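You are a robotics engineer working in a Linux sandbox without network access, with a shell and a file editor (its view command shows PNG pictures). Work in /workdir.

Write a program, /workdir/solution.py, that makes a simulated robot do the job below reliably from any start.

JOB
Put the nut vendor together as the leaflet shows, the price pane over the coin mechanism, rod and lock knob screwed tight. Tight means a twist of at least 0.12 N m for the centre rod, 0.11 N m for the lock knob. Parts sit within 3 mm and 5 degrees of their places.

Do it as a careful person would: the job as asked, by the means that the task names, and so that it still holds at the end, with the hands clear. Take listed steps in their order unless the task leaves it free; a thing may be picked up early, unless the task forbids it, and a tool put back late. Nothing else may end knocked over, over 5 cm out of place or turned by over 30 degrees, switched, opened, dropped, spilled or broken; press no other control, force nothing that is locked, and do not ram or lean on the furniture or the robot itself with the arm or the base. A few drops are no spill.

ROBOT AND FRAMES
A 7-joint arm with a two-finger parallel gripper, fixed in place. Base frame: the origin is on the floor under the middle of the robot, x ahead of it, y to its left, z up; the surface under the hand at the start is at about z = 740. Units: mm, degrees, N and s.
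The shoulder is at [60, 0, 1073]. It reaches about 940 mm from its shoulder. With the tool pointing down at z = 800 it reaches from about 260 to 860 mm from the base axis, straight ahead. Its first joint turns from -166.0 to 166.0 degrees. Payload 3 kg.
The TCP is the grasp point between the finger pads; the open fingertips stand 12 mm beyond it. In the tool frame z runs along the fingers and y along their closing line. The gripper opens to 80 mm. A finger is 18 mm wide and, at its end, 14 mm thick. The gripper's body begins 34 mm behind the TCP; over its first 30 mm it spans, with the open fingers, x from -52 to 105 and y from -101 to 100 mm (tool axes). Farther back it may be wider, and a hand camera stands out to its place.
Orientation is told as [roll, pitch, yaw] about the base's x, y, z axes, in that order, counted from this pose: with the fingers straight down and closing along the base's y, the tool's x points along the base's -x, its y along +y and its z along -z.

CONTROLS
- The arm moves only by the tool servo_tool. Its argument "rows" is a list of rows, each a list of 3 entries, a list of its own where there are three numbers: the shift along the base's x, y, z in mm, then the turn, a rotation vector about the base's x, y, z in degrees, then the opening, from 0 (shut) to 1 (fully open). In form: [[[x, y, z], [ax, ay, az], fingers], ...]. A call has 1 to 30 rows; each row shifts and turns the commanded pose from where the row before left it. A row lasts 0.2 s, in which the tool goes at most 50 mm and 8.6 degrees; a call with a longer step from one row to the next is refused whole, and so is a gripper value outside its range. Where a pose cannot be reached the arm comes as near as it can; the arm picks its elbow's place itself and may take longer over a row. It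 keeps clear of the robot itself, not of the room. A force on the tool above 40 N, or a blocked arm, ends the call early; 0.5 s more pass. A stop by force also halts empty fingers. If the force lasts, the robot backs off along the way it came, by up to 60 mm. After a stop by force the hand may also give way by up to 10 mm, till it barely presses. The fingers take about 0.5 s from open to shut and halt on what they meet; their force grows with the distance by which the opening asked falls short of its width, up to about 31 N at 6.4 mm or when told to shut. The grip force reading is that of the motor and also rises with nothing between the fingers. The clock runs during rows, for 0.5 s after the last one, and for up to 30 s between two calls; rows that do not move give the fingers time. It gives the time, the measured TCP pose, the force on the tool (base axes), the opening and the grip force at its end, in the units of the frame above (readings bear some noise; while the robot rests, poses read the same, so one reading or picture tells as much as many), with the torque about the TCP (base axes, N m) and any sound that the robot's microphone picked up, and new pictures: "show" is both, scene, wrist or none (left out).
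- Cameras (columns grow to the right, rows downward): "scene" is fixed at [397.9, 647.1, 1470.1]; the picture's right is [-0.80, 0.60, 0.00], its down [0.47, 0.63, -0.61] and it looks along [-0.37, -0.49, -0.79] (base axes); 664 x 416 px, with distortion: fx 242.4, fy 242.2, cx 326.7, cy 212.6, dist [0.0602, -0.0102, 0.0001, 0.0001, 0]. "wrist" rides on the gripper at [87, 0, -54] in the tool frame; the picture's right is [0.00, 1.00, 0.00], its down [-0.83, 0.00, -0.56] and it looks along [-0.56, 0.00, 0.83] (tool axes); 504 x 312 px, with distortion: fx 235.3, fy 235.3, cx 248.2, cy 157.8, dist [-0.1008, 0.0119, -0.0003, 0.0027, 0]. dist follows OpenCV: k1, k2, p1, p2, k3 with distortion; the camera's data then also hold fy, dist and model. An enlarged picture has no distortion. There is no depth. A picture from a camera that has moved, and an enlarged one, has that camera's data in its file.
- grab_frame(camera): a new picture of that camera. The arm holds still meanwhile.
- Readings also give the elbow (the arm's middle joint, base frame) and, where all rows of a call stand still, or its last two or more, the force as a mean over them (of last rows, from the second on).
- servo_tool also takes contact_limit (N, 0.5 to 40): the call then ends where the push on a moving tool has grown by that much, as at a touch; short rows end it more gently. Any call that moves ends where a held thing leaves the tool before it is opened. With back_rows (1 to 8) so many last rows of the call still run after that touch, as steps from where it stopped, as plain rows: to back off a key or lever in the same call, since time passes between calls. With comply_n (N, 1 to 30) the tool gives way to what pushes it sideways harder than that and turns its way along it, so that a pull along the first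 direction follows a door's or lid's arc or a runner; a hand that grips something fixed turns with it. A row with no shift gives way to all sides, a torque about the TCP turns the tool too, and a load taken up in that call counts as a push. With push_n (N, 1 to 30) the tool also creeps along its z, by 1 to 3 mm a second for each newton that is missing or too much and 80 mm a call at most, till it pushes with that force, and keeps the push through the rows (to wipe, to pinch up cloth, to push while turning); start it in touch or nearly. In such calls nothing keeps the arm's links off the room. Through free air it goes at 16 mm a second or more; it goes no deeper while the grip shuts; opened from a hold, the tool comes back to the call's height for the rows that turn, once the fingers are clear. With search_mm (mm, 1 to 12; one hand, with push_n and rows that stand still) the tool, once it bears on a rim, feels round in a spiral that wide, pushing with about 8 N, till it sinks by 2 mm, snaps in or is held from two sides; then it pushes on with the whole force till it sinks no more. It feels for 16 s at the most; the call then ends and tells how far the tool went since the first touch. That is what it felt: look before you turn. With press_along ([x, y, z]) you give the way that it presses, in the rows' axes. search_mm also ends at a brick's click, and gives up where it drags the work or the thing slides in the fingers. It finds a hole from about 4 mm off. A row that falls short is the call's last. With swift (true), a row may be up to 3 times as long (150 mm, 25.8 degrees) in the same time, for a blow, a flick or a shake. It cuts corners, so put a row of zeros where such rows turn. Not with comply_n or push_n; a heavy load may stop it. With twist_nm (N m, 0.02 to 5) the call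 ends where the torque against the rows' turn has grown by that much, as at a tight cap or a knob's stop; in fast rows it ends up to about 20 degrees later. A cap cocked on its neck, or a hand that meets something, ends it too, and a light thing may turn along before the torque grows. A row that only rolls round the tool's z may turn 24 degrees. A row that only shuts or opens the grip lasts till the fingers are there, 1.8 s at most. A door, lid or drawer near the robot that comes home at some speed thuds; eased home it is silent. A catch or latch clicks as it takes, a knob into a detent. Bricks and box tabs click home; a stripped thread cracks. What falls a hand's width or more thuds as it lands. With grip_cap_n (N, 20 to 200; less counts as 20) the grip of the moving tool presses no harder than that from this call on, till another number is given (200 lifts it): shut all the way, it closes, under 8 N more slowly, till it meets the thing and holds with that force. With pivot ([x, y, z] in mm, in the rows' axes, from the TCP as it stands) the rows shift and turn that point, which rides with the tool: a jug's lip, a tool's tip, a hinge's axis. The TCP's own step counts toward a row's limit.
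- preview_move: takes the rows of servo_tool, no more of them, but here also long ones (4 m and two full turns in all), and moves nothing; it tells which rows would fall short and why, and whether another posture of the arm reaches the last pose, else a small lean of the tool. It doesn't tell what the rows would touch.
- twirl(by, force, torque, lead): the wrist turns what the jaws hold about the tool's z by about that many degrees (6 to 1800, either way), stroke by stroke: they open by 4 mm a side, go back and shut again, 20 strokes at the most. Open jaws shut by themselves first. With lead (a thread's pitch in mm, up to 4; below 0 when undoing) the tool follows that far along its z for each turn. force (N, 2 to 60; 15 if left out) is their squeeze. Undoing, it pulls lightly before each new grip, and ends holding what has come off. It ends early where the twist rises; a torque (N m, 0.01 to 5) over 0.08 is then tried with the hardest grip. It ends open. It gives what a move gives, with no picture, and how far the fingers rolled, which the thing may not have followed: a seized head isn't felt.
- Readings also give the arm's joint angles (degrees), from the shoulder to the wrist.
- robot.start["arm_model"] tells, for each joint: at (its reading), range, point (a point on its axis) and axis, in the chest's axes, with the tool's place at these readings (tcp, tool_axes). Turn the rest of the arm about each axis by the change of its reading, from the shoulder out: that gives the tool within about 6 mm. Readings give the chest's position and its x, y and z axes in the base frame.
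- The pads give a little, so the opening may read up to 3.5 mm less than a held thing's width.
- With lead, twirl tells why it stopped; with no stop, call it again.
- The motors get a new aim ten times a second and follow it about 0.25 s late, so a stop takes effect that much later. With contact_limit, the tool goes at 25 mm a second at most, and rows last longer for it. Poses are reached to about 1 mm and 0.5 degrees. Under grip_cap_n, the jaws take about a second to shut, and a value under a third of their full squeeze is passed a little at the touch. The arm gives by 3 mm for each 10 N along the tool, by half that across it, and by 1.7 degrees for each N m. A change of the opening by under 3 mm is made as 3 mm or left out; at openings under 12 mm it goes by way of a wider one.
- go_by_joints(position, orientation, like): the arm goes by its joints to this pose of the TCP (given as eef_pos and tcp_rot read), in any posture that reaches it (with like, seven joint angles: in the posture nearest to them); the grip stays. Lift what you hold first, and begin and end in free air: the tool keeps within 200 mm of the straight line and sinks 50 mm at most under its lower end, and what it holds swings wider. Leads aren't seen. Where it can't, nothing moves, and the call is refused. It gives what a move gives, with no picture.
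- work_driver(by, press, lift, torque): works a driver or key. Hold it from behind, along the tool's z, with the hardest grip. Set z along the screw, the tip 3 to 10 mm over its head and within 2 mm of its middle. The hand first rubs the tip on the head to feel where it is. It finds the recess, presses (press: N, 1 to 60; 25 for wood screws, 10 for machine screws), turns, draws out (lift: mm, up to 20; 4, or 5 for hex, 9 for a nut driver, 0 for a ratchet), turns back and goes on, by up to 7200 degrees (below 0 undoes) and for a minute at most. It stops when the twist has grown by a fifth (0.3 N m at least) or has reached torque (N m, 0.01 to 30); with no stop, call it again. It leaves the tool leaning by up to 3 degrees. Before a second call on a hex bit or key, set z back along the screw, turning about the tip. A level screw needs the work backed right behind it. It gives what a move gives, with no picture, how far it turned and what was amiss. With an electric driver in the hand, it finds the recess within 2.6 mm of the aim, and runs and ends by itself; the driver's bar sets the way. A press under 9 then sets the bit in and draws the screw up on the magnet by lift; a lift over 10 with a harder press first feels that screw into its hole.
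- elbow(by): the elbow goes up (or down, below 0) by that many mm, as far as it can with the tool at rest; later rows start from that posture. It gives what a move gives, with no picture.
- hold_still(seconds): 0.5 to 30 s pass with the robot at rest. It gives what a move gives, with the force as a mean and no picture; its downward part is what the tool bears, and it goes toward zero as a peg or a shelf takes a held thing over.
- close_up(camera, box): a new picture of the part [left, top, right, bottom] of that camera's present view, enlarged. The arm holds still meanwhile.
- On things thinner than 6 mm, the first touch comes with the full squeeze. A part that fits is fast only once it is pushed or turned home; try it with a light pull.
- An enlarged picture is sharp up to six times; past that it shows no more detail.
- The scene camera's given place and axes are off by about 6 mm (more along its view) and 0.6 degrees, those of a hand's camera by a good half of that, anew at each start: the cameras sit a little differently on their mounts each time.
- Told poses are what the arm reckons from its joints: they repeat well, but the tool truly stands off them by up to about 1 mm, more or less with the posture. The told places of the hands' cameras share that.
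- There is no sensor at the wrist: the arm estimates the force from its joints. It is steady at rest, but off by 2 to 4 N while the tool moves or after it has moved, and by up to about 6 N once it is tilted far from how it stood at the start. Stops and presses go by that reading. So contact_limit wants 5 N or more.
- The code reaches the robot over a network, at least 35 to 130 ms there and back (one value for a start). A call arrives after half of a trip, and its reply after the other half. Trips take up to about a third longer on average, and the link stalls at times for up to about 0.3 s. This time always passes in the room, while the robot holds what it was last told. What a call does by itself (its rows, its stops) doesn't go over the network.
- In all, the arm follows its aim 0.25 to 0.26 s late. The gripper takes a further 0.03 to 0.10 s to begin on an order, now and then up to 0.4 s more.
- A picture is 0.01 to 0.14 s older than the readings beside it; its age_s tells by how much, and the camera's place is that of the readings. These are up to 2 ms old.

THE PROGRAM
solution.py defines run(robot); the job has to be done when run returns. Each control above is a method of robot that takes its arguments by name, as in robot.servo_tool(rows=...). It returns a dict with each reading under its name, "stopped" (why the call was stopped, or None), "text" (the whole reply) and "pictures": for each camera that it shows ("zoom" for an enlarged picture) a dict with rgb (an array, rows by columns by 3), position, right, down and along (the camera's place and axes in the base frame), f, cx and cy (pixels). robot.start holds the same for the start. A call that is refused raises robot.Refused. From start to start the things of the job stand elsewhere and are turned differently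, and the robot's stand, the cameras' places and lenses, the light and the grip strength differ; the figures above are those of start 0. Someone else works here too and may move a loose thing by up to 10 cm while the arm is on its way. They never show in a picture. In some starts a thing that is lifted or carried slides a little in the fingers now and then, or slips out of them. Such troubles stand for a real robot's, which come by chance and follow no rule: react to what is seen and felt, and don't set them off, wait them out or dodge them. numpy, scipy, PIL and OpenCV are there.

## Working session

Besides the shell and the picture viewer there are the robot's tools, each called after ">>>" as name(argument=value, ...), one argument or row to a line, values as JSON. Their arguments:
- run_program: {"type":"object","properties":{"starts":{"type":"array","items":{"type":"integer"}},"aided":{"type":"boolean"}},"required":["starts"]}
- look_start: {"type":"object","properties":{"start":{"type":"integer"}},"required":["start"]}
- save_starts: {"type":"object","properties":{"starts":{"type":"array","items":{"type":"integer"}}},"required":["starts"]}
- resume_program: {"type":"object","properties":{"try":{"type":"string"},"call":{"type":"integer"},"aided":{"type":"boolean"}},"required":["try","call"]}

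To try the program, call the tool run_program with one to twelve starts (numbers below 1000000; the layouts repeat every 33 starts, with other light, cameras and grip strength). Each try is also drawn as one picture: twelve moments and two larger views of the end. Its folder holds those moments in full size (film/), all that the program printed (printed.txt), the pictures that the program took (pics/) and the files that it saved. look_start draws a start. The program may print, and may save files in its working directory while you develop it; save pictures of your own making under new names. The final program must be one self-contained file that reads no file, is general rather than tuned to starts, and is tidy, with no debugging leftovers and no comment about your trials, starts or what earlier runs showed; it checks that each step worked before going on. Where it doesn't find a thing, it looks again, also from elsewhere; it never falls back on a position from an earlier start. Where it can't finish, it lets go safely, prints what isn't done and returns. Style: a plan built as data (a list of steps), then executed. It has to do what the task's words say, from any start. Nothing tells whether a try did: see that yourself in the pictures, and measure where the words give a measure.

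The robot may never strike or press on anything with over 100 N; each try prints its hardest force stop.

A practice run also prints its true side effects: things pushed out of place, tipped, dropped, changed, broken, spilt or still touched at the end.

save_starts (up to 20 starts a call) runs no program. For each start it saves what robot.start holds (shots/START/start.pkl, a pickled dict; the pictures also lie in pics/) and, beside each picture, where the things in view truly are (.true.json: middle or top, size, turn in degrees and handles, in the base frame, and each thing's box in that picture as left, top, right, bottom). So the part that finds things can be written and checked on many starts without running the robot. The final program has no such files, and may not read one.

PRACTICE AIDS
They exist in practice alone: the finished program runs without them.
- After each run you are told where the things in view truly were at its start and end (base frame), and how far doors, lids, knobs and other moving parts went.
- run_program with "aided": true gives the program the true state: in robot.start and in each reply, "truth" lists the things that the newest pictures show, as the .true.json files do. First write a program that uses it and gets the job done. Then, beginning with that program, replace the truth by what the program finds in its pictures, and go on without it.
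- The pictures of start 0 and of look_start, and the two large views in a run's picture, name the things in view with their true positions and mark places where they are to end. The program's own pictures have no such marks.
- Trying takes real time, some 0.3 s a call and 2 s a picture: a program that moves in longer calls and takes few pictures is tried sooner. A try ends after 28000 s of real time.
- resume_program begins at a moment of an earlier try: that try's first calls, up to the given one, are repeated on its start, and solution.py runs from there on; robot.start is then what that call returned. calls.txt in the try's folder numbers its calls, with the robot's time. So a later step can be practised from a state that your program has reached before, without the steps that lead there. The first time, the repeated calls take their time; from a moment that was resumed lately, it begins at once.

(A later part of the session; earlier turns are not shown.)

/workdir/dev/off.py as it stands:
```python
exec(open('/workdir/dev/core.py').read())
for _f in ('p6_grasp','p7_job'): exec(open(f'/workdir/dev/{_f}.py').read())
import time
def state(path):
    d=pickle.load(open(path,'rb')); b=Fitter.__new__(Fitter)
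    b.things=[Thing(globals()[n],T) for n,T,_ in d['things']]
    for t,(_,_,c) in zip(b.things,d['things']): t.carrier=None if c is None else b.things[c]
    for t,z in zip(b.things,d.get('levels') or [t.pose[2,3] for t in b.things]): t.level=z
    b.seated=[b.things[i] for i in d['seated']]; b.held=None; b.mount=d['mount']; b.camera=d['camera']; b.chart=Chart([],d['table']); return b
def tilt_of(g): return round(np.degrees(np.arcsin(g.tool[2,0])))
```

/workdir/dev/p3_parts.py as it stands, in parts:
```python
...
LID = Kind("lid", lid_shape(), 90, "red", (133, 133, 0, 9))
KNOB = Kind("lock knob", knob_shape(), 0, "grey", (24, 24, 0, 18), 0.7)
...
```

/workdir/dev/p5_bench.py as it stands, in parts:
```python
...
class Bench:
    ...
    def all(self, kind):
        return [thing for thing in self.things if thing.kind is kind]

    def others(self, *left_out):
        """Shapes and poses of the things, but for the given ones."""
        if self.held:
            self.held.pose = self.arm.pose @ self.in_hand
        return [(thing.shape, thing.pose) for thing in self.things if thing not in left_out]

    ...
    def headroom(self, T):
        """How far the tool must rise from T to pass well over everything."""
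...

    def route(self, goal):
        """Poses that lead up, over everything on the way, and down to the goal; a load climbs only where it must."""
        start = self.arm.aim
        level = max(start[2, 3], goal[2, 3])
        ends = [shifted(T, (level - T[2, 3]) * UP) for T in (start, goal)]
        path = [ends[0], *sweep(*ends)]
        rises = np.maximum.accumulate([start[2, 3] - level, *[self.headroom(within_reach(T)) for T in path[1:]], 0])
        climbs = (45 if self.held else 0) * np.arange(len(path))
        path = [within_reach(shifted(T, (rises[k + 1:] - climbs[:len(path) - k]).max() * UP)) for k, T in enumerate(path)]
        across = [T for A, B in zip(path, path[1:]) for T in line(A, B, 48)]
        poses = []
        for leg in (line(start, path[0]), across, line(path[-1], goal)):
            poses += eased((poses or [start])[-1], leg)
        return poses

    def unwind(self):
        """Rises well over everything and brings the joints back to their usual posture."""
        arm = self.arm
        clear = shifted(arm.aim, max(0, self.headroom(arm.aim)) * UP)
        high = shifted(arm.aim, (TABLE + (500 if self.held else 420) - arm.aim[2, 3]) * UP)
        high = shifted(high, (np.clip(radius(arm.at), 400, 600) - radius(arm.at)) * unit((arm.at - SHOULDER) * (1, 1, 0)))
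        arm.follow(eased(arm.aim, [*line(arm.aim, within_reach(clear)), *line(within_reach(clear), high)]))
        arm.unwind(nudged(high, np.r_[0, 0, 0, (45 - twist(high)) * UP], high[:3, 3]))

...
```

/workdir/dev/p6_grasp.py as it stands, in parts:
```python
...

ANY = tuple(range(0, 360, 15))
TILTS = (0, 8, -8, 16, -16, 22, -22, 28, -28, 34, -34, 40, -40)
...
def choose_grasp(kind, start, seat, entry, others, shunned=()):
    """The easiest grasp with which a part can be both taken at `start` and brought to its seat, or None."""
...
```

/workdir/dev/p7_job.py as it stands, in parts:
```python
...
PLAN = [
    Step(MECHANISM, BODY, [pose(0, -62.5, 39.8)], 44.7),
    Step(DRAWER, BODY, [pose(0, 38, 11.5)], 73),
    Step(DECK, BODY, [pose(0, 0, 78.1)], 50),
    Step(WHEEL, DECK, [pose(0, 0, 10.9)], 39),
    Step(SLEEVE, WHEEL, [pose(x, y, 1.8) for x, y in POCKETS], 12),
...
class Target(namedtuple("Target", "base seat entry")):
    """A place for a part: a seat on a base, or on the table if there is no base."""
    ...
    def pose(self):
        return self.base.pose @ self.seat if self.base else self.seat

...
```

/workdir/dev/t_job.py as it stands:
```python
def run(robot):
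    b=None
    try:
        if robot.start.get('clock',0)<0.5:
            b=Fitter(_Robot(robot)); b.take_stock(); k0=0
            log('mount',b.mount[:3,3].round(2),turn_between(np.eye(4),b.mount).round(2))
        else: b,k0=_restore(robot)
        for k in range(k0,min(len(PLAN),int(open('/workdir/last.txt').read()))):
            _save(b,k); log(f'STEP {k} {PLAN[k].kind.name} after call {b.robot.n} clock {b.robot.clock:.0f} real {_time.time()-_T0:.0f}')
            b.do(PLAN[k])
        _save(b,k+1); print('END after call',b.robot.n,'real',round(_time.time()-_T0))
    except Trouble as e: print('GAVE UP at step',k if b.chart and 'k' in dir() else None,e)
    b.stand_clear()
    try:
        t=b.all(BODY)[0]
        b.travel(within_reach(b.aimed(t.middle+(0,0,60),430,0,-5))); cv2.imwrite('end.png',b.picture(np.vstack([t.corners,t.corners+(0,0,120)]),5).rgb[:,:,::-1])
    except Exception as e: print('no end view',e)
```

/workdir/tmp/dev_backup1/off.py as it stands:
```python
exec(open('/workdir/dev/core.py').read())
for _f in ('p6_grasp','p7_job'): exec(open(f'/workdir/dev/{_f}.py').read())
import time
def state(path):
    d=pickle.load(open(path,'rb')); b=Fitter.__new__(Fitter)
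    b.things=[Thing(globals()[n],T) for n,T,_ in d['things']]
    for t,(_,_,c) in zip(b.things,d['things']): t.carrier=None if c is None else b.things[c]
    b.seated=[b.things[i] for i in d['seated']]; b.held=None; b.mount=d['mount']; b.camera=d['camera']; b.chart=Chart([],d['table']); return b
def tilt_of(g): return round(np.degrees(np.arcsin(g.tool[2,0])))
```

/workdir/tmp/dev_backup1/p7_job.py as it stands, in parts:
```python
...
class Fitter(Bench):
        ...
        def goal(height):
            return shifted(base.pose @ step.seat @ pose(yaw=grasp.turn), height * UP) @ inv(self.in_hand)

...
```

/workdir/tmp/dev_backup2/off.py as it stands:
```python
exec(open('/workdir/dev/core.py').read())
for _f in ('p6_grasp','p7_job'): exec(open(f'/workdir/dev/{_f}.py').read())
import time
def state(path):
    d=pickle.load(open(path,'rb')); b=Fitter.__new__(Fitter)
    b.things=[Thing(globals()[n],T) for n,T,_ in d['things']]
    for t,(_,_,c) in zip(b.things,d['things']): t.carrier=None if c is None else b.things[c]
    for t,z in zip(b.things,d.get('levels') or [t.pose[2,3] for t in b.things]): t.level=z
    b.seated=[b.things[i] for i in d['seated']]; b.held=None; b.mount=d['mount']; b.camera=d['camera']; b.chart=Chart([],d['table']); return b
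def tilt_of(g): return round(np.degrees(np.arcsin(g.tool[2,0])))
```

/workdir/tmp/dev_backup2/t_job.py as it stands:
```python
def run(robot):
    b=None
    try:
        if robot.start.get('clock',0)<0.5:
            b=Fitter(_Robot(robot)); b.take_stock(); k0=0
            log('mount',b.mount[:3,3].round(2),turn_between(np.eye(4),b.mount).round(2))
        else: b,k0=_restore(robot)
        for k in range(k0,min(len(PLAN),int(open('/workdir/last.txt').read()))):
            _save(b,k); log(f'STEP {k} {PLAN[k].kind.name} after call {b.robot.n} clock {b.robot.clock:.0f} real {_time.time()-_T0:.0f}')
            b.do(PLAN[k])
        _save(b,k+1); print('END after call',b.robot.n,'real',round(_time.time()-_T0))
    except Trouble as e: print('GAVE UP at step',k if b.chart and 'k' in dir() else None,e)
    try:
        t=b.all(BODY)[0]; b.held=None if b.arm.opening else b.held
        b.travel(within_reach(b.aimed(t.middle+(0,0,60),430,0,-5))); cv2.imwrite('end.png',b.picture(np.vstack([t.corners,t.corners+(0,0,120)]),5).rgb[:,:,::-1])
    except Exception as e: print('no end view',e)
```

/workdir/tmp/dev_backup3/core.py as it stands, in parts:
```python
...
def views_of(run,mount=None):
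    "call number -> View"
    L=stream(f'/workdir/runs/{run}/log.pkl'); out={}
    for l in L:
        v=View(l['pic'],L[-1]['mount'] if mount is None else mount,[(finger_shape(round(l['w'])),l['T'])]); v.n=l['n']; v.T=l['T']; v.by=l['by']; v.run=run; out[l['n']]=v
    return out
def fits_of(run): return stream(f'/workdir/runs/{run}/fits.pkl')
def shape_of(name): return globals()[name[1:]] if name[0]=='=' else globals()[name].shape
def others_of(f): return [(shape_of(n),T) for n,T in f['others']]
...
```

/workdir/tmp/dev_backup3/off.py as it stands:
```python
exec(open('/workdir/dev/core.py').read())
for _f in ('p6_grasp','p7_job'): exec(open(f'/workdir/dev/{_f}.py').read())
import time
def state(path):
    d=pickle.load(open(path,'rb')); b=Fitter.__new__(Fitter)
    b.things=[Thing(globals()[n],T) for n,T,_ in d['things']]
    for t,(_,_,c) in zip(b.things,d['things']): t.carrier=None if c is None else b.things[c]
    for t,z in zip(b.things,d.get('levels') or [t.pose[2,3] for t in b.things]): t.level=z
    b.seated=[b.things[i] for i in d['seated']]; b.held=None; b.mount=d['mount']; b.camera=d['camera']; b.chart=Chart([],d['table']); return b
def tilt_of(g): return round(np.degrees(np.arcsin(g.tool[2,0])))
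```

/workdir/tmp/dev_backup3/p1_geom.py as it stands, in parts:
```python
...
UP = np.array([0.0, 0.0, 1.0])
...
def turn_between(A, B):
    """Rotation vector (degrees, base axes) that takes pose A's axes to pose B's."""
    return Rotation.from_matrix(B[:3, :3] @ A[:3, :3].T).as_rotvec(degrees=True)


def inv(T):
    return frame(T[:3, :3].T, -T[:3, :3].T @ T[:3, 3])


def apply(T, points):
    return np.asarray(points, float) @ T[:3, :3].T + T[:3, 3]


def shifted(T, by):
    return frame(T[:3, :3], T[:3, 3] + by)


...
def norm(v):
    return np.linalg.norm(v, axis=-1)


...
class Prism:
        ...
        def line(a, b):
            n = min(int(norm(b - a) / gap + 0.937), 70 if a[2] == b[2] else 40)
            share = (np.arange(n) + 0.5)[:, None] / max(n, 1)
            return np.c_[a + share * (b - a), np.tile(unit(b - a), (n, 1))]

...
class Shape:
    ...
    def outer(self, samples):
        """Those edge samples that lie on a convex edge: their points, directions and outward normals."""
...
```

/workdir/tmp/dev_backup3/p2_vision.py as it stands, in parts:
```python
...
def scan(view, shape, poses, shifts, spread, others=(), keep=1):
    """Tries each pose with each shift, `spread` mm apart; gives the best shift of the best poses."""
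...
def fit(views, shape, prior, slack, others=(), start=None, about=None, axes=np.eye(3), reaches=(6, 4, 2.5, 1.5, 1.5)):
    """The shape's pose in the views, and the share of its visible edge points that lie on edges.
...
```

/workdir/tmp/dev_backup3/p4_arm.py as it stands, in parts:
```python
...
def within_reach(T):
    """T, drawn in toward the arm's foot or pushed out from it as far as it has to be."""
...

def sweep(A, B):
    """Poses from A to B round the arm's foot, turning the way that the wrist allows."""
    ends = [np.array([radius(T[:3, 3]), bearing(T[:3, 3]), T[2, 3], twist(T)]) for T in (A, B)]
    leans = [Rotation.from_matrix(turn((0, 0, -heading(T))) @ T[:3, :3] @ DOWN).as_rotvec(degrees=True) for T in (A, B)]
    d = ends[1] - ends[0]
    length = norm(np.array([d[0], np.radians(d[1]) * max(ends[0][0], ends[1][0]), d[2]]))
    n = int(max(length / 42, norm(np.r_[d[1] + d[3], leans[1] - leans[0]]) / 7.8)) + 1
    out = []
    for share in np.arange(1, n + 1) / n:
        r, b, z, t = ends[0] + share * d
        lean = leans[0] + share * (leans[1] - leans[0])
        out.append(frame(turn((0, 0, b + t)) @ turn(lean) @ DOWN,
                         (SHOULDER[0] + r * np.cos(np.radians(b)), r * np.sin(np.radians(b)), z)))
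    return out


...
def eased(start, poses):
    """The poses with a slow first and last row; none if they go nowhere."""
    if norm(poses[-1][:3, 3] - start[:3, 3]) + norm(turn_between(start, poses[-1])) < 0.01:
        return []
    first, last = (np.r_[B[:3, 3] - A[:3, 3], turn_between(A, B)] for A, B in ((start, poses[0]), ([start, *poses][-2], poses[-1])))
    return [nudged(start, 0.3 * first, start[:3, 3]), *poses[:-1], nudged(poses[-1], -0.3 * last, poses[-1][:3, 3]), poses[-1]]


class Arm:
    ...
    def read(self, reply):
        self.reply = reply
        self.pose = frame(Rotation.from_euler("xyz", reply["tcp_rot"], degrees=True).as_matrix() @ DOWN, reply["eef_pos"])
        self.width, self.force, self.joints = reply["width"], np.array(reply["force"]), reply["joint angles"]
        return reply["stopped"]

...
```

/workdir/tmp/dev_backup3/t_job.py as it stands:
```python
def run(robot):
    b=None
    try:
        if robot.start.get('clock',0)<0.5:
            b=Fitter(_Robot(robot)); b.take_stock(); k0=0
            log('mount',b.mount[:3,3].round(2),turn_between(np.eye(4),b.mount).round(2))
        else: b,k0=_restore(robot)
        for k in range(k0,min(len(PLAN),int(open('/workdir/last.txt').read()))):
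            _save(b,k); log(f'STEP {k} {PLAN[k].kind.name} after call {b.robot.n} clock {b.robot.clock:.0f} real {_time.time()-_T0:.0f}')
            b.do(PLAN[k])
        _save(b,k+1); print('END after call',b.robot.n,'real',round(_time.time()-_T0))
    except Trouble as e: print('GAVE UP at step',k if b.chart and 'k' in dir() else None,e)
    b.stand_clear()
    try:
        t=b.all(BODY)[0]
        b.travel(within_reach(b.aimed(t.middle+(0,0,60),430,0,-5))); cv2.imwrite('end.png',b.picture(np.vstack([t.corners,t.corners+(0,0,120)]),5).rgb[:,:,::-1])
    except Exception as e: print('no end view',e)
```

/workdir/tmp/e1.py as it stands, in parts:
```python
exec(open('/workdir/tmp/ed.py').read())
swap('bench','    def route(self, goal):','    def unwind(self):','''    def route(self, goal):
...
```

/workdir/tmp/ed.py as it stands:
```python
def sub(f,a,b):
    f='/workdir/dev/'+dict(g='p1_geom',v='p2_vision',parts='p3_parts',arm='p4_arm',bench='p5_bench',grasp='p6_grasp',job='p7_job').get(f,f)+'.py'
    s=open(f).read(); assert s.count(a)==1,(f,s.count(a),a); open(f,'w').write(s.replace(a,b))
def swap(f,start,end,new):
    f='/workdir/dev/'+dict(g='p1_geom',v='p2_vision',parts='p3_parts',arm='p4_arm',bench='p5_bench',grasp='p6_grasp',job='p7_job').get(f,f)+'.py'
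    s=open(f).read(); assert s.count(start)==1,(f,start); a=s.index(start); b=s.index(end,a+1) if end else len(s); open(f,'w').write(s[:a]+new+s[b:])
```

```bash
cd /workdir && cat > tmp/wh.py <<'P'
exec(open('/workdir/dev/off.py').read())
import glob
for run in sorted(glob.glob('/workdir/runs/03[56]*')):
    run=os.path.basename(run); V=views_of(run)
    for f in fits_of(run):
        if f['tag']=='inhand' and f['name'] in('WHEEL',):
            v=V[f['n'][0]]; o=others_of(f); sh=shape_of(f['name']); P=f['prior']; tool=f['tool']
            opt=dict(about=apply(inv(P),tool[:3,3]),axes=tool[:3,:3])
            a=fit([v],sh,P,(0.3,0.3,0.3,0.5,0.5,0.5),o,**opt)
            spun=[P@pose(yaw=y) for y in range(-16,17,2)]
            s=scan(v,sh,spun,np.outer(np.arange(0,7,0.5),-UP),0.8,o)[0]
            b=fit([v],sh,s,(0.5,0.3,1,1,1,2),o,**opt)
            print(run,v.n,f'{a.share:.2f} {turn_between(P,a.pose)[2]:.1f} | {b.share:.2f} {turn_between(P,b.pose)[2]:.1f}',(b.pose[:3,3]-P[:3,3]).round(1))
P
python3 tmp/wh.py; grep -h "sits WHEEL" runs/03[056]*/log.txt | awk '{split($4,a,"/"); if(a[1]>0.88 && $1!=p){print $NF; p=$1}}' | tr '\n' ' '
```

```text
035_start12 161 0.91 -0.0 | 0.90 -0.0 [-0.6  0.7  0.4]
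035_start12 164 0.91 0.1 | 0.91 0.1 [ 0.1 -0.6 -0.3]
035_start2 130 0.93 0.0 | 0.93 0.0 [-0.5  0.4  0.2]
035_start2 133 0.92 0.0 | 0.92 0.0 [ 0.1 -0.8  0.1]
035_start5 134 0.89 -0.0 | 0.88 -0.0 [-0.2  0.2 -0.1]
035_start5 137 0.92 0.0 | 0.92 0.0 [-0.3 -0.2 -0.1]
036_start11 149 0.94 -0.1 | 0.94 -0.1 [-0.4  0.1 -0.1]
036_start11 152 0.93 0.1 | 0.92 0.1 [-0.2  0.7  0.4]
036_start2 138 0.92 0.0 | 0.91 0.1 [ 0.1 -0.1  0.1]
036_start2 141 0.92 -0.0 | 0.92 -0.0 [-0.3  0.2  0.1]
036_start3 132 0.90 -0.1 | 0.89 -0.1 [ 0.4 -0.1  0.1]
036_start3 135 0.89 -0.0 | 0.89 -0.0 [-0.4 -0.2 -0.1]
036_start4 135 0.94 0.2 | 0.94 0.2 [0.1 0.  0.3]
036_start4 138 0.92 -0.1 | 0.92 -0.1 [ 0.   0.  -0.1]
036_start6 152 0.72 0.0 | 0.94 -7.9 [ 0.1  0.3 -0.2]
036_start6 155 0.72 -0.2 | 0.94 -7.9 [ 0.2 -0.1 -0. ]
036_start6 184 0.90 -0.9 | 0.87 -1.0 [-0.1  0.5  0.6]
036_start6 187 0.84 -0.0 | 0.85 -0.0 [ 0.1  0.3 -0.4]
036_start6 211 0.86 -0.1 | 0.86 -0.1 [-0.7  0.1  0.3]
036_start6 214 0.88 0.0 | 0.87 0.0 [ 0.1  0.4 -0.1]
036_start7 132 0.91 -0.1 | 0.91 -0.1 [-0.1  0.1  0.3]
036_start7 135 0.90 0.0 | 0.90 0.0 [-0.1  0.3 -0. ]
036_start8 135 0.71 0.3 | 0.95 7.0 [ 0.4 -0.1 -0.4]
036_start8 138 0.69 0.6 | 0.94 6.8 [ 0.1 -0.1  0. ]
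036_start8 167 0.88 -0.0 | 0.87 -0.0 [ 0.2 -0.2  0.5]
036_start8 170 0.85 0.1 | 0.86 0.1 [-0.2  0.1 -0.1]
036_start9 140 0.82 0.2 | 0.83 0.2 [ 0.1 -0.6  0.1]
036_start9 143 0.85 -0.2 | 0.84 -0.2 [-0.2  0.2 -0. ]
0.4] -0.9] 0.6] -0.9] -0.1] 0.5] -0.8] 0.1] 0.1] -7.6] -7.5] -7.7] -7.7] -6.3] -6.2] -6.4] -6.5] 0.6] ] 6.1] 6.2] 6.1] 6.2] 0.3] ] 
```

```bash
cd /workdir && python3 - <<'P'
exec(open('/workdir/tmp/ed.py').read())
sub('grasp','ANY = tuple(range(0, 360, 15))','ANY = tuple(np.arange(7.5, 360, 15))')
P
cat > tmp/rt.py <<'P'
exec(open('/workdir/dev/off.py').read())
b=state('/workdir/runs/036_start6/state11.pkl')
class A: pass
b.arm=A(); part=b.all(KNOB)[0]; tg=Target(b.all(LID)[0],PLAN[-1].seats[0],7)
g=choose_grasp(part.kind,part.pose,tg.pose,7,b.others(part))
b.arm.aim=b.arm.pose=shifted(part.pose@g.tool,25*UP); b.arm.opening=0; b.held=part; b.in_hand=inv(g.tool)
R=b.route(shifted(tg.pose@pose(yaw=g.turn)@g.tool,30*UP)); prev=b.arm.aim
for T in R: print(T[:3,3].round(), round(norm(T[:3,3]-prev[:3,3])), round(norm(turn_between(prev,T)),1), round(b.headroom(T))); prev=T
P
python3 tmp/rt.py; echo 12 > last.txt; ./build.sh t_job.py
```

```text
[ 662. -566.  783.] 0 0.0 0
[ 662. -566.  783.] 0 0.0 0
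[ 662. -566.  783.] 0 0.0 0
[ 661. -558.  786.] 9 2.2 -3
[ 659. -539.  793.] 21 5.2 -10
[ 657. -525.  815.] 26 3.7 -32
[ 654. -512.  838.] 26 3.7 -55
[ 649. -485.  838.] 27 7.4 -1
[ 643. -459.  838.] 27 7.4 -4
[ 636. -433.  843.] 27 7.4 19
[ 628. -408.  848.] 27 7.4 9
[ 624. -395.  871.] 26 3.7 -16
[ 619. -383.  893.] 26 3.7 -59
[ 610. -359.  918.] 36 7.4 -25
[ 599. -336.  941.] 34 7.4 -22
[ 588. -313.  941.] 25 7.4 0
[ 576. -291.  941.] 25 7.4 0
[ 564. -269.  975.] 42 7.4 -34
[ 551. -248.  978.] 25 7.4 -3
[ 537. -228.  978.] 24 7.4 0
[ 522. -209.  989.] 27 7.4 -11
[ 507. -190.  999.] 26 7.4 -10
[ 492. -173. 1002.] 24 7.4 -3
[ 475. -156. 1002.] 24 7.4 0
[ 464. -144. 1006.] 17 5.2 -4
[ 458. -139. 1008.] 7 2.2 -6
```

```bash
cd /workdir && python3 - <<'P'
exec(open('/workdir/tmp/ed.py').read())
swap('bench','    def route(self, goal):','    def unwind(self):','''    def route(self, goal):
        """Poses that lead up, over everything on the way, and down to the goal; a load climbs only where it must."""
        start = self.arm.aim
        pace, climb = (0.7, 34) if self.held else (1, 0)
        gain = max(0, goal[2, 3] - start[2, 3])
        path = [start, *sweep(start, shifted(goal, (start[2, 3] - goal[2, 3]) * UP), pace)]
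        needs = [max(z + self.headroom(within_reach(shifted(T, z * UP))) for z in {0, gain}) for T in path[1:]]
        needs = np.maximum.accumulate([0, *needs, gain])
        rises = [(needs[k + 1:] - climb * np.arange(len(path) - k)).max() for k in range(len(path))]
        path = [within_reach(shifted(T, rise * UP)) for T, rise in zip(path, rises)]
        across = [T for A, B in zip(path, path[1:]) for T in line(A, B, 49)]
        poses = []
        for leg in (line(start, path[0]), across, line(path[-1], goal)):
            poses += eased((poses or [start])[-1], leg)
        return poses

''')
sub('arm','def sweep(A, B):','def sweep(A, B, pace):')
sub('arm','n = int(max(length / 42, norm(np.r_[d[1] + d[3], leans[1] - leans[0]]) / 7.8)) + 1','n = int(max(length / 42, norm(np.r_[d[1] + d[3], leans[1] - leans[0]]) / 7.7) / pace) + 1')
P
python3 tmp/rt.py; grep -n "sweep(" dev/p*.py
```

```text
[ 662. -566.  783.] 0 0.0 0
[ 662. -566.  783.] 0 0.0 0
[ 662. -566.  783.] 0 0.0 0
[ 662. -561.  783.] 6 1.6 0
[ 660. -547.  783.] 14 3.6 0
[ 657. -528.  804.] 29 5.2 -21
[ 654. -509.  838.] 39 5.2 -55
[ 650. -490.  838.] 19 5.2 -1
[ 646. -471.  838.] 19 5.2 -3
[ 641. -453.  861.] 30 5.2 -28
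[ 636. -435.  861.] 19 5.2 2
[ 631. -417.  861.] 19 5.2 -2
[ 625. -399.  861.] 18 5.2 -6
[ 619. -382.  893.] 37 5.2 -59
[ 612. -365.  893.] 18 5.2 0
[ 605. -349.  918.] 31 5.2 -25
[ 598. -332.  941.] 29 5.2 -22
[ 590. -316.  941.] 18 5.2 0
[ 582. -300.  941.] 18 5.2 0
[ 573. -285.  941.] 18 5.2 0
[ 564. -270.  975.] 38 5.2 -34
[ 555. -255.  978.] 18 5.2 -3
[ 546. -241.  978.] 17 5.2 0
[ 536. -227.  978.] 17 5.2 0
[ 526. -213.  978.] 17 5.2 0
[ 515. -200.  989.] 20 5.2 -11
[ 504. -187.  999.] 20 5.2 -10
[ 493. -175. 1002.] 17 5.2 -3
[ 482. -163. 1002.] 17 5.2 0
[ 470. -151. 1002.] 16 5.2 0
[ 462. -143. 1006.] 12 3.6 -4
[ 458. -139. 1008.] 5 1.6 -6
dev/p4_arm.py:68:def sweep(A, B, pace):
dev/p5_bench.py:189:        path = [start, *sweep(start, shifted(goal, (start[2, 3] - goal[2, 3]) * UP), pace)]
```

```bash
cd /workdir && sed -i 's/pace, climb = (0.7, 34) if self.held/pace, climb = (0.7, 22) if self.held/' dev/p5_bench.py && python3 tmp/rt.py | awk '{printf "%s ", $0; if(NR%3==0) print ""}'; ./build.sh t_job.py
```

```text
[ 662. -566.  783.] 0 0.0 0 [ 662. -566.  783.] 0 0.0 0 [ 662. -566.  783.] 0 0.0 0 
[ 662. -561.  786.] 7 1.6 -3 [ 660. -547.  794.] 16 3.6 -11 [ 657. -528.  816.] 29 5.2 -33 
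[ 654. -509.  838.] 29 5.2 -55 [ 650. -490.  838.] 19 5.2 -1 [ 646. -471.  839.] 19 5.2 -4 
[ 641. -453.  861.] 29 5.2 -28 [ 636. -435.  861.] 19 5.2 2 [ 631. -417.  861.] 19 5.2 -2 
[ 625. -399.  871.] 21 5.2 -15 [ 619. -382.  893.] 29 5.2 -59 [ 612. -365.  897.] 19 5.2 -3 
[ 605. -349.  919.] 28 5.2 -25 [ 598. -332.  941.] 28 5.2 -22 [ 590. -316.  941.] 18 5.2 0 
[ 582. -300.  941.] 18 5.2 0 [ 573. -285.  953.] 22 5.2 -12 [ 564. -270.  975.] 28 5.2 -34 
[ 555. -255.  978.] 18 5.2 -3 [ 546. -241.  978.] 17 5.2 0 [ 536. -227.  978.] 17 5.2 0 
[ 526. -213.  978.] 17 5.2 0 [ 515. -200.  989.] 20 5.2 -11 [ 504. -187.  999.] 20 5.2 -10 
[ 493. -175. 1002.] 17 5.2 -3 [ 482. -163. 1002.] 17 5.2 0 [ 470. -151. 1002.] 16 5.2 0 
[ 462. -143. 1006.] 12 3.6 -4 [ 458. -139. 1008.] 5 1.6 -6 
```

>>> run_program(
  starts=[6,7,10,11,13,14,15,16,17,18,19],
  aided=true,
)

```text
start 6: the program ran to its end; ended at 1198 s after 558 calls; force stops 0; side effects: none; picture: runs/037_start6/film.png
truly, at the start (base frame, mm): coin drawer middle [431.0, -363.0, 775.0], turned -55.0 degrees; coin mechanism middle [319.0, -450.0, 762.0], turned -32.0 degrees; hopper deck middle [591.0, 53.0, 761.0], turned 179.0 degrees; portion wheel middle [303.0, -227.0, 752.0], turned 6.0 degrees; portion sleeve middle [437.0, 14.0, 750.0], turned -106.0 degrees; portion sleeve middle [392.0, 124.0, 750.0], turned 16.0 degrees; portion sleeve middle [404.0, 200.0, 750.0], turned 123.0 degrees; chute cover middle [278.0, 322.0, 750.0], turned 171.0 degrees; corner post middle [510.0, -493.0, 800.0], turned -92.0 degrees; corner post middle [508.0, -549.0, 800.0], turned -92.0 degrees; corner post middle [560.0, -495.0, 800.0], turned -92.0 degrees; corner post middle [558.0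, -551.0, 800.0], turned -92.0 degrees; clear pane middle [668.0, -332.0, 791.0], turned -96.0 degrees; clear pane middle [632.0, -328.0, 791.0], turned -96.0 degrees; clear pane middle [596.0, -325.0, 791.0], turned -96.0 degrees; price pane middle [560.0, -321.0, 791.0], turned -96.0 degrees
truly, at the end (base frame, mm): coin mechanism middle [397.0, -140.0, 802.0], turned -90.0 degrees; hopper deck middle [460.0, -140.0, 839.0], turned -90.0 degrees; portion wheel middle [460.0, -140.0, 841.0], turned 29.0 degrees; portion sleeve middle [486.0, -140.0, 840.0], turned -24.0 degrees; portion sleeve middle [447.0, -117.0, 840.0], turned 53.0 degrees; chute cover middle [441.0, -139.0, 863.0], turned -90.0 degrees; corner post middle [514.0, -194.0, 884.0], turned -1.0 degrees; corner post middle [405.0, -194.0, 884.0], turned 0.0 degrees; corner post middle [515.0, -85.0, 884.0], turned -90.0 degrees; corner post middle [406.0, -85.0, 884.0], turned 0.0 degrees; clear pane middle [459.0, -194.0, 891.0], turned 0.0 degrees; clear pane middle [514.0, -140.0, 891.0], turned 90.0 degrees; price pane middle [405.0, -139.0, 891.0], turned -91.0 degrees; vendor lid middle [460.0, -140.0, 943.0], turned 90.0 degrees; lock knob middle [460.0, -140.0, 964.0], turned 65.0 degrees; vendor body middle [452.0, -140.0, 804.0], turned -90.0 degrees
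TROUBLE the lid slipped out
END after call 555 real 1898

start 7: the program ran to its end; ended at 1164 s after 530 calls; force stops 0; side effects: none; picture: runs/037_start7/film.png
truly, at the start (base frame, mm): coin drawer middle [395.0, -514.0, 775.0], turned 33.0 degrees; coin mechanism middle [422.0, -696.0, 762.0], turned 180.0 degrees; hopper deck middle [570.0, -49.0, 761.0], turned -111.0 degrees; portion wheel middle [342.0, -77.0, 752.0], turned 114.0 degrees; portion sleeve middle [552.0, 246.0, 750.0], turned -35.0 degrees; portion sleeve middle [384.0, 171.0, 750.0], turned 157.0 degrees; portion sleeve middle [382.0, 58.0, 750.0], turned -112.0 degrees; chute cover middle [305.0, -264.0, 750.0], turned -163.0 degrees; corner post middle [588.0, -604.0, 800.0], turned -83.0 degrees; corner post middle [595.0, -659.0, 800.0], turned -83.0 degrees; corner post middle [638.0, -598.0, 800.0], turned -83.0 degrees; corner post middle [645.0, -653.0, 800.0], turned -83.0 degrees; clear pane middle [640.0, -449.0, 791.0], turned -78.0 degrees; clear pane middle [605.0, -456.0, 791.0], turned -78.0 degrees; clear pane middle [570.0, -463.0, 791.0], turned -78.0 degrees; price pane middle [534.0, -470.0, 791.0], turned -78.0 degrees
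truly, at the end (base frame, mm): coin mechanism middle [397.0, -240.0, 802.0], turned -90.0 degrees; hopper deck middle [460.0, -240.0, 839.0], turned -90.0 degrees; portion wheel middle [460.0, -240.0, 841.0], turned 150.0 degrees; portion sleeve middle [448.0, -263.0, 840.0], turned 148.0 degrees; chute cover middle [441.0, -240.0, 863.0], turned -90.0 degrees; corner post middle [515.0, -295.0, 884.0], turned 180.0 degrees; corner post middle [406.0, -295.0, 884.0], turned 91.0 degrees; corner post middle [515.0, -186.0, 884.0], turned -180.0 degrees; corner post middle [406.0, -186.0, 884.0], turned -90.0 degrees; clear pane middle [460.0, -186.0, 891.0], turned 0.0 degrees; clear pane middle [460.0, -294.0, 891.0], turned 0.0 degrees; price pane middle [405.0, -241.0, 891.0], turned -90.0 degrees; vendor lid middle [460.0, -241.0, 943.0], turned -90.0 degrees; lock knob middle [460.0, -240.0, 964.0], turned 133.0 degrees; vendor body middle [453.0, -240.0, 804.0], turned -90.0 degrees
END after call 527 real 1850

start 10: the program ran to its end; ended at 879 s after 465 calls; force stops 0; side effects: none; picture: runs/037_start10/film.png
truly, at the start (base frame, mm): coin drawer middle [478.0, 145.0, 775.0], turned 170.0 degrees; coin mechanism middle [587.0, 79.0, 762.0], turned 104.0 degrees; hopper deck middle [508.0, 497.0, 761.0], turned -59.0 degrees; portion wheel middle [369.0, 290.0, 752.0], turned -141.0 degrees; portion sleeve middle [292.0, 338.0, 750.0], turned -41.0 degrees; portion sleeve middle [419.0, 428.0, 750.0], turned 146.0 degrees; portion sleeve middle [335.0, 457.0, 750.0], turned 143.0 degrees; chute cover middle [268.0, 406.0, 750.0], turned -45.0 degrees; corner post middle [809.0, 59.0, 800.0], turned -55.0 degrees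; corner post middle [841.0, 13.0, 800.0], turned -55.0 degrees; corner post middle [849.0, 88.0, 800.0], turned -55.0 degrees; corner post middle [882.0, 42.0, 800.0], turned -55.0 degrees; clear pane middle [863.0, 305.0, 791.0], turned -68.0 degrees; clear pane middle [829.0, 292.0, 791.0], turned -68.0 degrees; clear pane middle [796.0, 278.0, 791.0], turned -68.0 degrees; price pane middle [763.0, 265.0, 791.0], turned -68.0 degrees
truly, at the end (base frame, mm): coin mechanism middle [521.0, 253.0, 802.0], turned -45.0 degrees; hopper deck middle [566.0, 297.0, 840.0], turned -45.0 degrees; portion wheel middle [566.0, 297.0, 841.0], turned -166.0 degrees; portion sleeve middle [585.0, 315.0, 841.0], turned -65.0 degrees; portion sleeve middle [541.0, 305.0, 841.0], turned 76.0 degrees; chute cover middle [552.0, 284.0, 863.0], turned -45.0 degrees; corner post middle [643.0, 297.0, 884.0], turned -46.0 degrees; corner post middle [567.0, 374.0, 884.0], turned 46.0 degrees; corner post middle [566.0, 220.0, 884.0], turned -45.0 degrees; corner post middle [489.0, 297.0, 884.0], turned -45.0 degrees; clear pane middle [863.0, 305.0, 791.0], turned -68.0 degrees; clear pane middle [829.0, 292.0, 791.0], turned -68.0 degrees; clear pane middle [605.0, 336.0, 891.0], turned -45.0 degrees; price pane middle [528.0, 258.0, 891.0], turned -45.0 degrees; vendor lid middle [327.0, 680.0, 751.0], turned 107.0 degrees; centre rod middle [566.0, 297.0, 911.0], turned -18.0 degrees
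TROUBLE the arm was stopped on its way (stopped in row 6: the held thing left 
TROUBLE the post slipped out
TROUBLE there is no way to grasp the clear pane
TROUBLE there is no way to grasp the clear pane
TROUBLE there is no way to grasp the clear pane
TROUBLE there is no way to grasp the clear pane
TROUBLE there is no way to grasp the clear pane
GAVE UP at step 9 there is no way to grasp the clear pane

start 11: the program ran to its end; ended at 1192 s after 531 calls; force stops 0; side effects: none; picture: runs/037_start11/film.png
truly, at the start (base frame, mm): coin drawer middle [508.0, 110.0, 775.0], turned -90.0 degrees; coin mechanism middle [401.0, 248.0, 762.0], turned 97.0 degrees; hopper deck middle [248.0, 752.0, 761.0], turned 6.0 degrees; portion wheel middle [162.0, 479.0, 752.0], turned 124.0 degrees; portion sleeve middle [74.0, 605.0, 750.0], turned -119.0 degrees; portion sleeve middle [-122.0, 742.0, 750.0], turned 51.0 degrees; portion sleeve middle [63.0, 710.0, 750.0], turned 97.0 degrees; chute cover middle [168.0, 621.0, 750.0], turned 51.0 degrees; corner post middle [637.0, 373.0, 800.0], turned -82.0 degrees; corner post middle [644.0, 317.0, 800.0], turned -82.0 degrees; corner post middle [686.0, 380.0, 800.0], turned -82.0 degrees; corner post middle [694.0, 324.0, 800.0], turned -82.0 degrees; clear pane middle [541.0, 515.0, 791.0], turned -42.0 degrees; clear pane middle [516.0, 488.0, 791.0], turned -42.0 degrees; clear pane middle [492.0, 461.0, 791.0], turned -42.0 degrees; price pane middle [468.0, 435.0, 791.0], turned -42.0 degrees
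truly, at the end (base frame, mm): coin mechanism middle [273.0, 500.0, 802.0], turned -45.0 degrees; hopper deck middle [318.0, 545.0, 839.0], turned -45.0 degrees; portion wheel middle [318.0, 545.0, 841.0], turned 74.0 degrees; portion sleeve middle [325.0, 520.0, 840.0], turned -79.0 degrees; chute cover middle [304.0, 532.0, 863.0], turned -46.0 degrees; corner post middle [395.0, 545.0, 884.0], turned -45.0 degrees; corner post middle [318.0, 468.0, 884.0], turned -45.0 degrees; corner post middle [241.0, 545.0, 884.0], turned -45.0 degrees; price pane middle [280.0, 506.0, 891.0], turned -45.0 degrees; vendor lid middle [318.0, 546.0, 943.0], turned -45.0 degrees; lock knob middle [318.0, 544.0, 964.0], turned -131.0 degrees; vendor body middle [313.0, 539.0, 804.0], turned -45.0 degrees
END after call 528 real 1995

start 13: the program ran to its end; ended at 1146 s after 537 calls; force stops 0; side effects: none; picture: runs/037_start13/film.png
truly, at the start (base frame, mm): coin drawer middle [536.0, 5.0, 775.0], turned -39.0 degrees; coin mechanism middle [774.0, -243.0, 762.0], turned -179.0 degrees; hopper deck middle [634.0, 393.0, 761.0], turned -43.0 degrees; portion wheel middle [383.0, 139.0, 752.0], turned 63.0 degrees; portion sleeve middle [189.0, 461.0, 750.0], turned 101.0 degrees; portion sleeve middle [374.0, 258.0, 750.0], turned -179.0 degrees; portion sleeve middle [580.0, 496.0, 750.0], turned 52.0 degrees; chute cover middle [234.0, 391.0, 750.0], turned 60.0 degrees; corner post middle [796.0, -45.0, 800.0], turned -69.0 degrees; corner post middle [816.0, -98.0, 800.0], turned -69.0 degrees; corner post middle [843.0, -28.0, 800.0], turned -69.0 degrees; corner post middle [863.0, -80.0, 800.0], turned -69.0 degrees; clear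 pane middle [768.0, 138.0, 791.0], turned -57.0 degrees; clear pane middle [738.0, 119.0, 791.0], turned -57.0 degrees; clear pane middle [708.0, 99.0, 791.0], turned -57.0 degrees; price pane middle [678.0, 79.0, 791.0], turned -57.0 degrees
truly, at the end (base frame, mm): coin mechanism middle [521.0, 181.0, 802.0], turned -45.0 degrees; hopper deck middle [566.0, 226.0, 839.0], turned -45.0 degrees; portion wheel middle [565.0, 226.0, 841.0], turned 75.0 degrees; portion sleeve middle [540.0, 233.0, 840.0], turned 16.0 degrees; chute cover middle [552.0, 213.0, 863.0], turned -46.0 degrees; corner post middle [643.0, 226.0, 884.0], turned -45.0 degrees; corner post middle [566.0, 304.0, 884.0], turned -45.0 degrees; corner post middle [566.0, 149.0, 884.0], turned -45.0 degrees; corner post middle [489.0, 227.0, 884.0], turned -46.0 degrees; clear pane middle [528.0, 265.0, 891.0], turned 45.0 degrees; clear pane middle [604.0, 265.0, 891.0], turned 135.0 degrees; price pane middle [527.0, 188.0, 891.0], turned -45.0 degrees; vendor lid middle [566.0, 226.0, 943.0], turned 45.0 degrees; lock knob middle [566.0, 226.0, 964.0], turned -87.0 degrees; vendor body middle [560.0, 221.0, 804.0], turned -45.0 degrees
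END after call 534 real 1900

start 14: the program ran to its end; ended at 1116 s after 517 calls; force stops 0; side effects: none; picture: runs/037_start14/film.png
truly, at the start (base frame, mm): coin drawer middle [561.0, 97.0, 775.0], turned 129.0 degrees; coin mechanism middle [640.0, -74.0, 762.0], turned -145.0 degrees; hopper deck middle [427.0, 473.0, 761.0], turned -30.0 degrees; portion wheel middle [356.0, 215.0, 752.0], turned 47.0 degrees; portion sleeve middle [300.0, 367.0, 750.0], turned 42.0 degrees; portion sleeve middle [165.0, 439.0, 750.0], turned -39.0 degrees; portion sleeve middle [208.0, 506.0, 750.0], turned -55.0 degrees; chute cover middle [104.0, 627.0, 750.0], turned -111.0 degrees; corner post middle [717.0, 69.0, 800.0], turned -54.0 degrees; corner post middle [750.0, 24.0, 800.0], turned -54.0 degrees; corner post middle [757.0, 98.0, 800.0], turned -54.0 degrees; corner post middle [790.0, 53.0, 800.0], turned -54.0 degrees; clear pane middle [755.0, 277.0, 791.0], turned -55.0 degrees; clear pane middle [726.0, 256.0, 791.0], turned -55.0 degrees; clear pane middle [697.0, 236.0, 791.0], turned -55.0 degrees; price pane middle [667.0, 215.0, 791.0], turned -55.0 degrees
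truly, at the end (base frame, mm): coin mechanism middle [450.0, 253.0, 802.0], turned -45.0 degrees; hopper deck middle [495.0, 297.0, 839.0], turned -45.0 degrees; portion wheel middle [495.0, 297.0, 841.0], turned 75.0 degrees; portion sleeve middle [470.0, 304.0, 840.0], turned -120.0 degrees; chute cover middle [481.0, 284.0, 863.0], turned -46.0 degrees; corner post middle [496.0, 374.0, 884.0], turned -45.0 degrees; corner post middle [495.0, 220.0, 884.0], turned -45.0 degrees; corner post middle [418.0, 297.0, 884.0], turned -45.0 degrees; clear pane middle [457.0, 336.0, 891.0], turned -135.0 degrees; clear pane middle [534.0, 259.0, 891.0], turned -135.0 degrees; price pane middle [456.0, 258.0, 891.0], turned -45.0 degrees; vendor lid middle [495.0, 298.0, 943.0], turned -45.0 degrees; lock knob middle [495.0, 297.0, 964.0], turned -40.0 degrees; vendor body middle [490.0, 292.0, 804.0], turned -45.0 degrees
END after call 514 real 1754

start 15: the program ran to its end; ended at 161 s after 82 calls; force stops 0; side effects: none; picture: runs/037_start15/film.png
truly, at the start (base frame, mm): coin drawer middle [317.0, -462.0, 775.0], turned -144.0 degrees; coin mechanism middle [556.0, -725.0, 762.0], turned 6.0 degrees; hopper deck middle [631.0, -254.0, 761.0], turned 89.0 degrees; portion wheel middle [342.0, -68.0, 752.0], turned -166.0 degrees; portion sleeve middle [524.0, 205.0, 750.0], turned 6.0 degrees; portion sleeve middle [352.0, 14.0, 750.0], turned -85.0 degrees; portion sleeve middle [645.0, 158.0, 750.0], turned 126.0 degrees; chute cover middle [294.0, -214.0, 750.0], turned -13.0 degrees; corner post middle [511.0, -556.0, 800.0], turned -88.0 degrees; corner post middle [513.0, -612.0, 800.0], turned -88.0 degrees; corner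 post middle [561.0, -554.0, 800.0], turned -88.0 degrees; corner post middle [563.0, -610.0, 800.0], turned -88.0 degrees; clear pane middle [578.0, -420.0, 791.0], turned -80.0 degrees; clear pane middle [543.0, -426.0, 791.0], turned -80.0 degrees; clear pane middle [508.0, -432.0, 791.0], turned -80.0 degrees; price pane middle [472.0, -439.0, 791.0], turned -80.0 degrees
truly, at the end (base frame, mm): coin drawer middle [317.0, -462.0, 775.0], turned -144.0 degrees; coin mechanism middle [556.0, -725.0, 762.0], turned 6.0 degrees; hopper deck middle [631.0, -254.0, 761.0], turned 89.0 degrees; portion wheel middle [342.0, -68.0, 752.0], turned -166.0 degrees; portion sleeve middle [524.0, 205.0, 750.0], turned 6.0 degrees; portion sleeve middle [352.0, 14.0, 750.0], turned -85.0 degrees; portion sleeve middle [645.0, 158.0, 750.0], turned 126.0 degrees; chute cover middle [294.0, -214.0, 750.0], turned -13.0 degrees; corner post middle [511.0, -556.0, 800.0], turned -88.0 degrees; corner post middle [513.0, -612.0, 800.0], turned -88.0 degrees; corner post middle [561.0, -554.0, 800.0], turned -88.0 degrees; corner post middle [563.0, -610.0, 800.0], turned -88.0 degrees; clear pane middle [578.0, -420.0, 791.0], turned -80.0 degrees; clear pane middle [543.0, -426.0, 791.0], turned -80.0 degrees; clear pane middle [508.0, -432.0, 791.0], turned -80.0 degrees; price pane middle [472.0, -439.0, 791.0], turned -80.0 degrees
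TROUBLE there is no way to grasp the coin mechanism
TROUBLE there is no way to grasp the coin mechanism
TROUBLE there is no way to grasp the coin mechanism
TROUBLE there is no way to grasp the coin mechanism
TROUBLE there is no way to grasp the coin mechanism
GAVE UP at step 0 there is no way to grasp the coin mechanism

start 16: the program ran to its end; ended at 1173 s after 536 calls; force stops 0; side effects: none; picture: runs/037_start16/film.png
truly, at the start (base frame, mm): coin drawer middle [793.0, -184.0, 775.0], turned 76.0 degrees; coin mechanism middle [624.0, 45.0, 762.0], turned -50.0 degrees; hopper deck middle [428.0, 408.0, 761.0], turned -75.0 degrees; portion wheel middle [306.0, 302.0, 752.0], turned -41.0 degrees; portion sleeve middle [123.0, 382.0, 750.0], turned -90.0 degrees; portion sleeve middle [33.0, 463.0, 750.0], turned 18.0 degrees; portion sleeve middle [247.0, 204.0, 750.0], turned -74.0 degrees; chute cover middle [360.0, 160.0, 750.0], turned -132.0 degrees; corner post middle [714.0, -26.0, 800.0], turned -33.0 degrees; corner post middle [761.0, -57.0, 800.0], turned -33.0 degrees; corner post middle [742.0, 16.0, 800.0], turned -33.0 degrees; corner post middle [789.0, -15.0, 800.0], turned -33.0 degrees; clear pane middle [761.0, 218.0, 791.0], turned -63.0 degrees; clear pane middle [728.0, 202.0, 791.0], turned -63.0 degrees; clear pane middle [696.0, 186.0, 791.0], turned -63.0 degrees; price pane middle [664.0, 170.0, 791.0], turned -63.0 degrees
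truly, at the end (base frame, mm): coin mechanism middle [450.0, 182.0, 802.0], turned -45.0 degrees; hopper deck middle [495.0, 227.0, 839.0], turned -45.0 degrees; portion wheel middle [496.0, 226.0, 841.0], turned -45.0 degrees; portion sleeve middle [470.0, 234.0, 840.0], turned -92.0 degrees; chute cover middle [481.0, 213.0, 863.0], turned -46.0 degrees; corner post middle [573.0, 227.0, 884.0], turned 45.0 degrees; corner post middle [496.0, 149.0, 884.0], turned 45.0 degrees; corner post middle [495.0, 304.0, 884.0], turned 45.0 degrees; corner post middle [418.0, 227.0, 884.0], turned 46.0 degrees; clear pane middle [457.0, 265.0, 891.0], turned -135.0 degrees; price pane middle [457.0, 188.0, 891.0], turned -45.0 degrees; vendor lid middle [495.0, 226.0, 943.0], turned 45.0 degrees; lock knob middle [495.0, 226.0, 964.0], turned -173.0 degrees; vendor body middle [490.0, 221.0, 804.0], turned -45.0 degrees
END after call 533 real 1830

start 17: the program ran to its end; ended at 1172 s after 524 calls; force stops 0; side effects: none; picture: runs/037_start17/film.png
truly, at the start (base frame, mm): coin drawer middle [642.0, -156.0, 775.0], turned -167.0 degrees; coin mechanism middle [921.0, 79.0, 762.0], turned 112.0 degrees; hopper deck middle [375.0, 435.0, 761.0], turned -176.0 degrees; portion wheel middle [592.0, 381.0, 752.0], turned 74.0 degrees; portion sleeve middle [290.0, 328.0, 750.0], turned -105.0 degrees; portion sleeve middle [250.0, 239.0, 750.0], turned -142.0 degrees; portion sleeve middle [64.0, 454.0, 750.0], turned 149.0 degrees; chute cover middle [194.0, 344.0, 750.0], turned 39.0 degrees; corner post middle [732.0, 9.0, 800.0], turned -57.0 degrees; corner post middle [762.0, -39.0, 800.0], turned -57.0 degrees; corner post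 middle [774.0, 36.0, 800.0], turned -57.0 degrees; corner post middle [804.0, -12.0, 800.0], turned -57.0 degrees; clear pane middle [630.0, 166.0, 791.0], turned -46.0 degrees; clear pane middle [604.0, 141.0, 791.0], turned -46.0 degrees; clear pane middle [578.0, 116.0, 791.0], turned -46.0 degrees; price pane middle [552.0, 91.0, 791.0], turned -46.0 degrees
truly, at the end (base frame, mm): coin mechanism middle [415.0, 217.0, 802.0], turned -45.0 degrees; hopper deck middle [460.0, 262.0, 839.0], turned -45.0 degrees; portion wheel middle [460.0, 262.0, 841.0], turned 75.0 degrees; chute cover middle [446.0, 249.0, 863.0], turned -45.0 degrees; corner post middle [537.0, 262.0, 884.0], turned -45.0 degrees; corner post middle [460.0, 339.0, 884.0], turned -45.0 degrees; corner post middle [460.0, 185.0, 884.0], turned -45.0 degrees; corner post middle [383.0, 262.0, 884.0], turned -45.0 degrees; clear pane middle [422.0, 301.0, 891.0], turned 45.0 degrees; clear pane middle [499.0, 300.0, 891.0], turned 135.0 degrees; price pane middle [422.0, 223.0, 891.0], turned 135.0 degrees; vendor lid middle [459.0, 262.0, 943.0], turned 45.0 degrees; lock knob middle [460.0, 262.0, 964.0], turned 73.0 degrees; vendor body middle [454.0, 256.0, 804.0], turned -45.0 degrees
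END after call 521 real 1947

start 18: the program ran to its end; ended at 1062 s after 538 calls; force stops 0; side effects: none; picture: runs/037_start18/film.png
truly, at the start (base frame, mm): coin drawer middle [433.0, 202.0, 775.0], turned 111.0 degrees; coin mechanism middle [681.0, -7.0, 762.0], turned -105.0 degrees; hopper deck middle [395.0, 516.0, 761.0], turned -104.0 degrees; portion wheel middle [326.0, 344.0, 752.0], turned 104.0 degrees; portion sleeve middle [224.0, 633.0, 750.0], turned 102.0 degrees; portion sleeve middle [182.0, 695.0, 750.0], turned 81.0 degrees; portion sleeve middle [164.0, 607.0, 750.0], turned 109.0 degrees; chute cover middle [234.0, 469.0, 750.0], turned 63.0 degrees; corner post middle [796.0, 125.0, 800.0], turned -51.0 degrees; corner post middle [831.0, 81.0, 800.0], turned -51.0 degrees; corner post middle [835.0, 156.0, 800.0], turned -51.0 degrees; corner post middle [870.0, 112.0, 800.0], turned -51.0 degrees; clear pane middle [715.0, 267.0, 791.0], turned -42.0 degrees; clear pane middle [691.0, 240.0, 791.0], turned -42.0 degrees; clear pane middle [667.0, 213.0, 791.0], turned -42.0 degrees; price pane middle [643.0, 186.0, 791.0], turned -42.0 degrees
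truly, at the end (base frame, mm): coin mechanism middle [485.0, 288.0, 802.0], turned -45.0 degrees; hopper deck middle [530.0, 332.0, 840.0], turned -45.0 degrees; portion wheel middle [530.0, 332.0, 841.0], turned 75.0 degrees; chute cover middle [516.0, 318.0, 863.0], turned -46.0 degrees; corner post middle [530.0, 409.0, 884.0], turned -45.0 degrees; corner post middle [530.0, 255.0, 884.0], turned -45.0 degrees; corner post middle [453.0, 332.0, 884.0], turned -45.0 degrees; clear pane middle [493.0, 371.0, 891.0], turned 45.0 degrees; clear pane middle [569.0, 294.0, 891.0], turned 45.0 degrees; price pane middle [492.0, 293.0, 891.0], turned -45.0 degrees; vendor lid middle [530.0, 332.0, 943.0], turned 45.0 degrees; centre rod middle [530.0, 332.0, 911.0], turned 33.0 degrees; lock knob middle [828.0, 404.0, 750.0], turned 163.0 degrees; vendor body middle [525.0, 327.0, 804.0], turned -45.0 degrees
TROUBLE the wheel slipped out
TROUBLE the centre rod slipped out
TROUBLE the price pane slipped out
TROUBLE there is no way to grasp the lock knob
TROUBLE there is no way to grasp the lock knob
TROUBLE there is no way to grasp the lock knob
TROUBLE there is no way to grasp the lock knob
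TROUBLE there is no way to grasp the lock knob
GAVE UP at step 11 there is no way to grasp the lock knob

start 19: the program ran to its end; ended at 1198 s after 540 calls; force stops 0; side effects: none; picture: runs/037_start19/film.png
truly, at the start (base frame, mm): coin drawer middle [629.0, -34.0, 775.0], turned 141.0 degrees; coin mechanism middle [826.0, 190.0, 762.0], turned 12.0 degrees; hopper deck middle [316.0, 555.0, 761.0], turned 132.0 degrees; portion wheel middle [156.0, 377.0, 752.0], turned 107.0 degrees; portion sleeve middle [366.0, 421.0, 750.0], turned -29.0 degrees; portion sleeve middle [203.0, 475.0, 750.0], turned -97.0 degrees; portion sleeve middle [91.0, 458.0, 750.0], turned -127.0 degrees; chute cover middle [334.0, 235.0, 750.0], turned 134.0 degrees; corner post middle [706.0, 96.0, 800.0], turned -43.0 degrees; corner post middle [747.0, 58.0, 800.0], turned -43.0 degrees; corner post middle [740.0, 133.0, 800.0], turned -43.0 degrees; corner post middle [781.0, 95.0, 800.0], turned -43.0 degrees; clear pane middle [651.0, 222.0, 791.0], turned -71.0 degrees; clear pane middle [617.0, 211.0, 791.0], turned -71.0 degrees; clear pane middle [583.0, 199.0, 791.0], turned -71.0 degrees; price pane middle [549.0, 187.0, 791.0], turned -71.0 degrees
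truly, at the end (base frame, mm): coin mechanism middle [416.0, 287.0, 802.0], turned -45.0 degrees; hopper deck middle [460.0, 332.0, 839.0], turned -45.0 degrees; portion wheel middle [459.0, 332.0, 841.0], turned 75.0 degrees; portion sleeve middle [433.0, 338.0, 840.0], turned 7.0 degrees; chute cover middle [446.0, 319.0, 863.0], turned -44.0 degrees; corner post middle [537.0, 333.0, 884.0], turned -45.0 degrees; corner post middle [460.0, 409.0, 884.0], turned -45.0 degrees; corner post middle [460.0, 255.0, 884.0], turned -45.0 degrees; corner post middle [383.0, 332.0, 884.0], turned -45.0 degrees; clear pane middle [421.0, 370.0, 891.0], turned -135.0 degrees; clear pane middle [498.0, 294.0, 891.0], turned -135.0 degrees; clear pane middle [498.0, 371.0, 891.0], turned -45.0 degrees; price pane middle [421.0, 293.0, 891.0], turned -45.0 degrees; vendor lid middle [461.0, 333.0, 943.0], turned -45.0 degrees; lock knob middle [460.0, 332.0, 964.0], turned -66.0 degrees; vendor body middle [454.0, 327.0, 804.0], turned -45.0 degrees
END after call 537 real 1994
```

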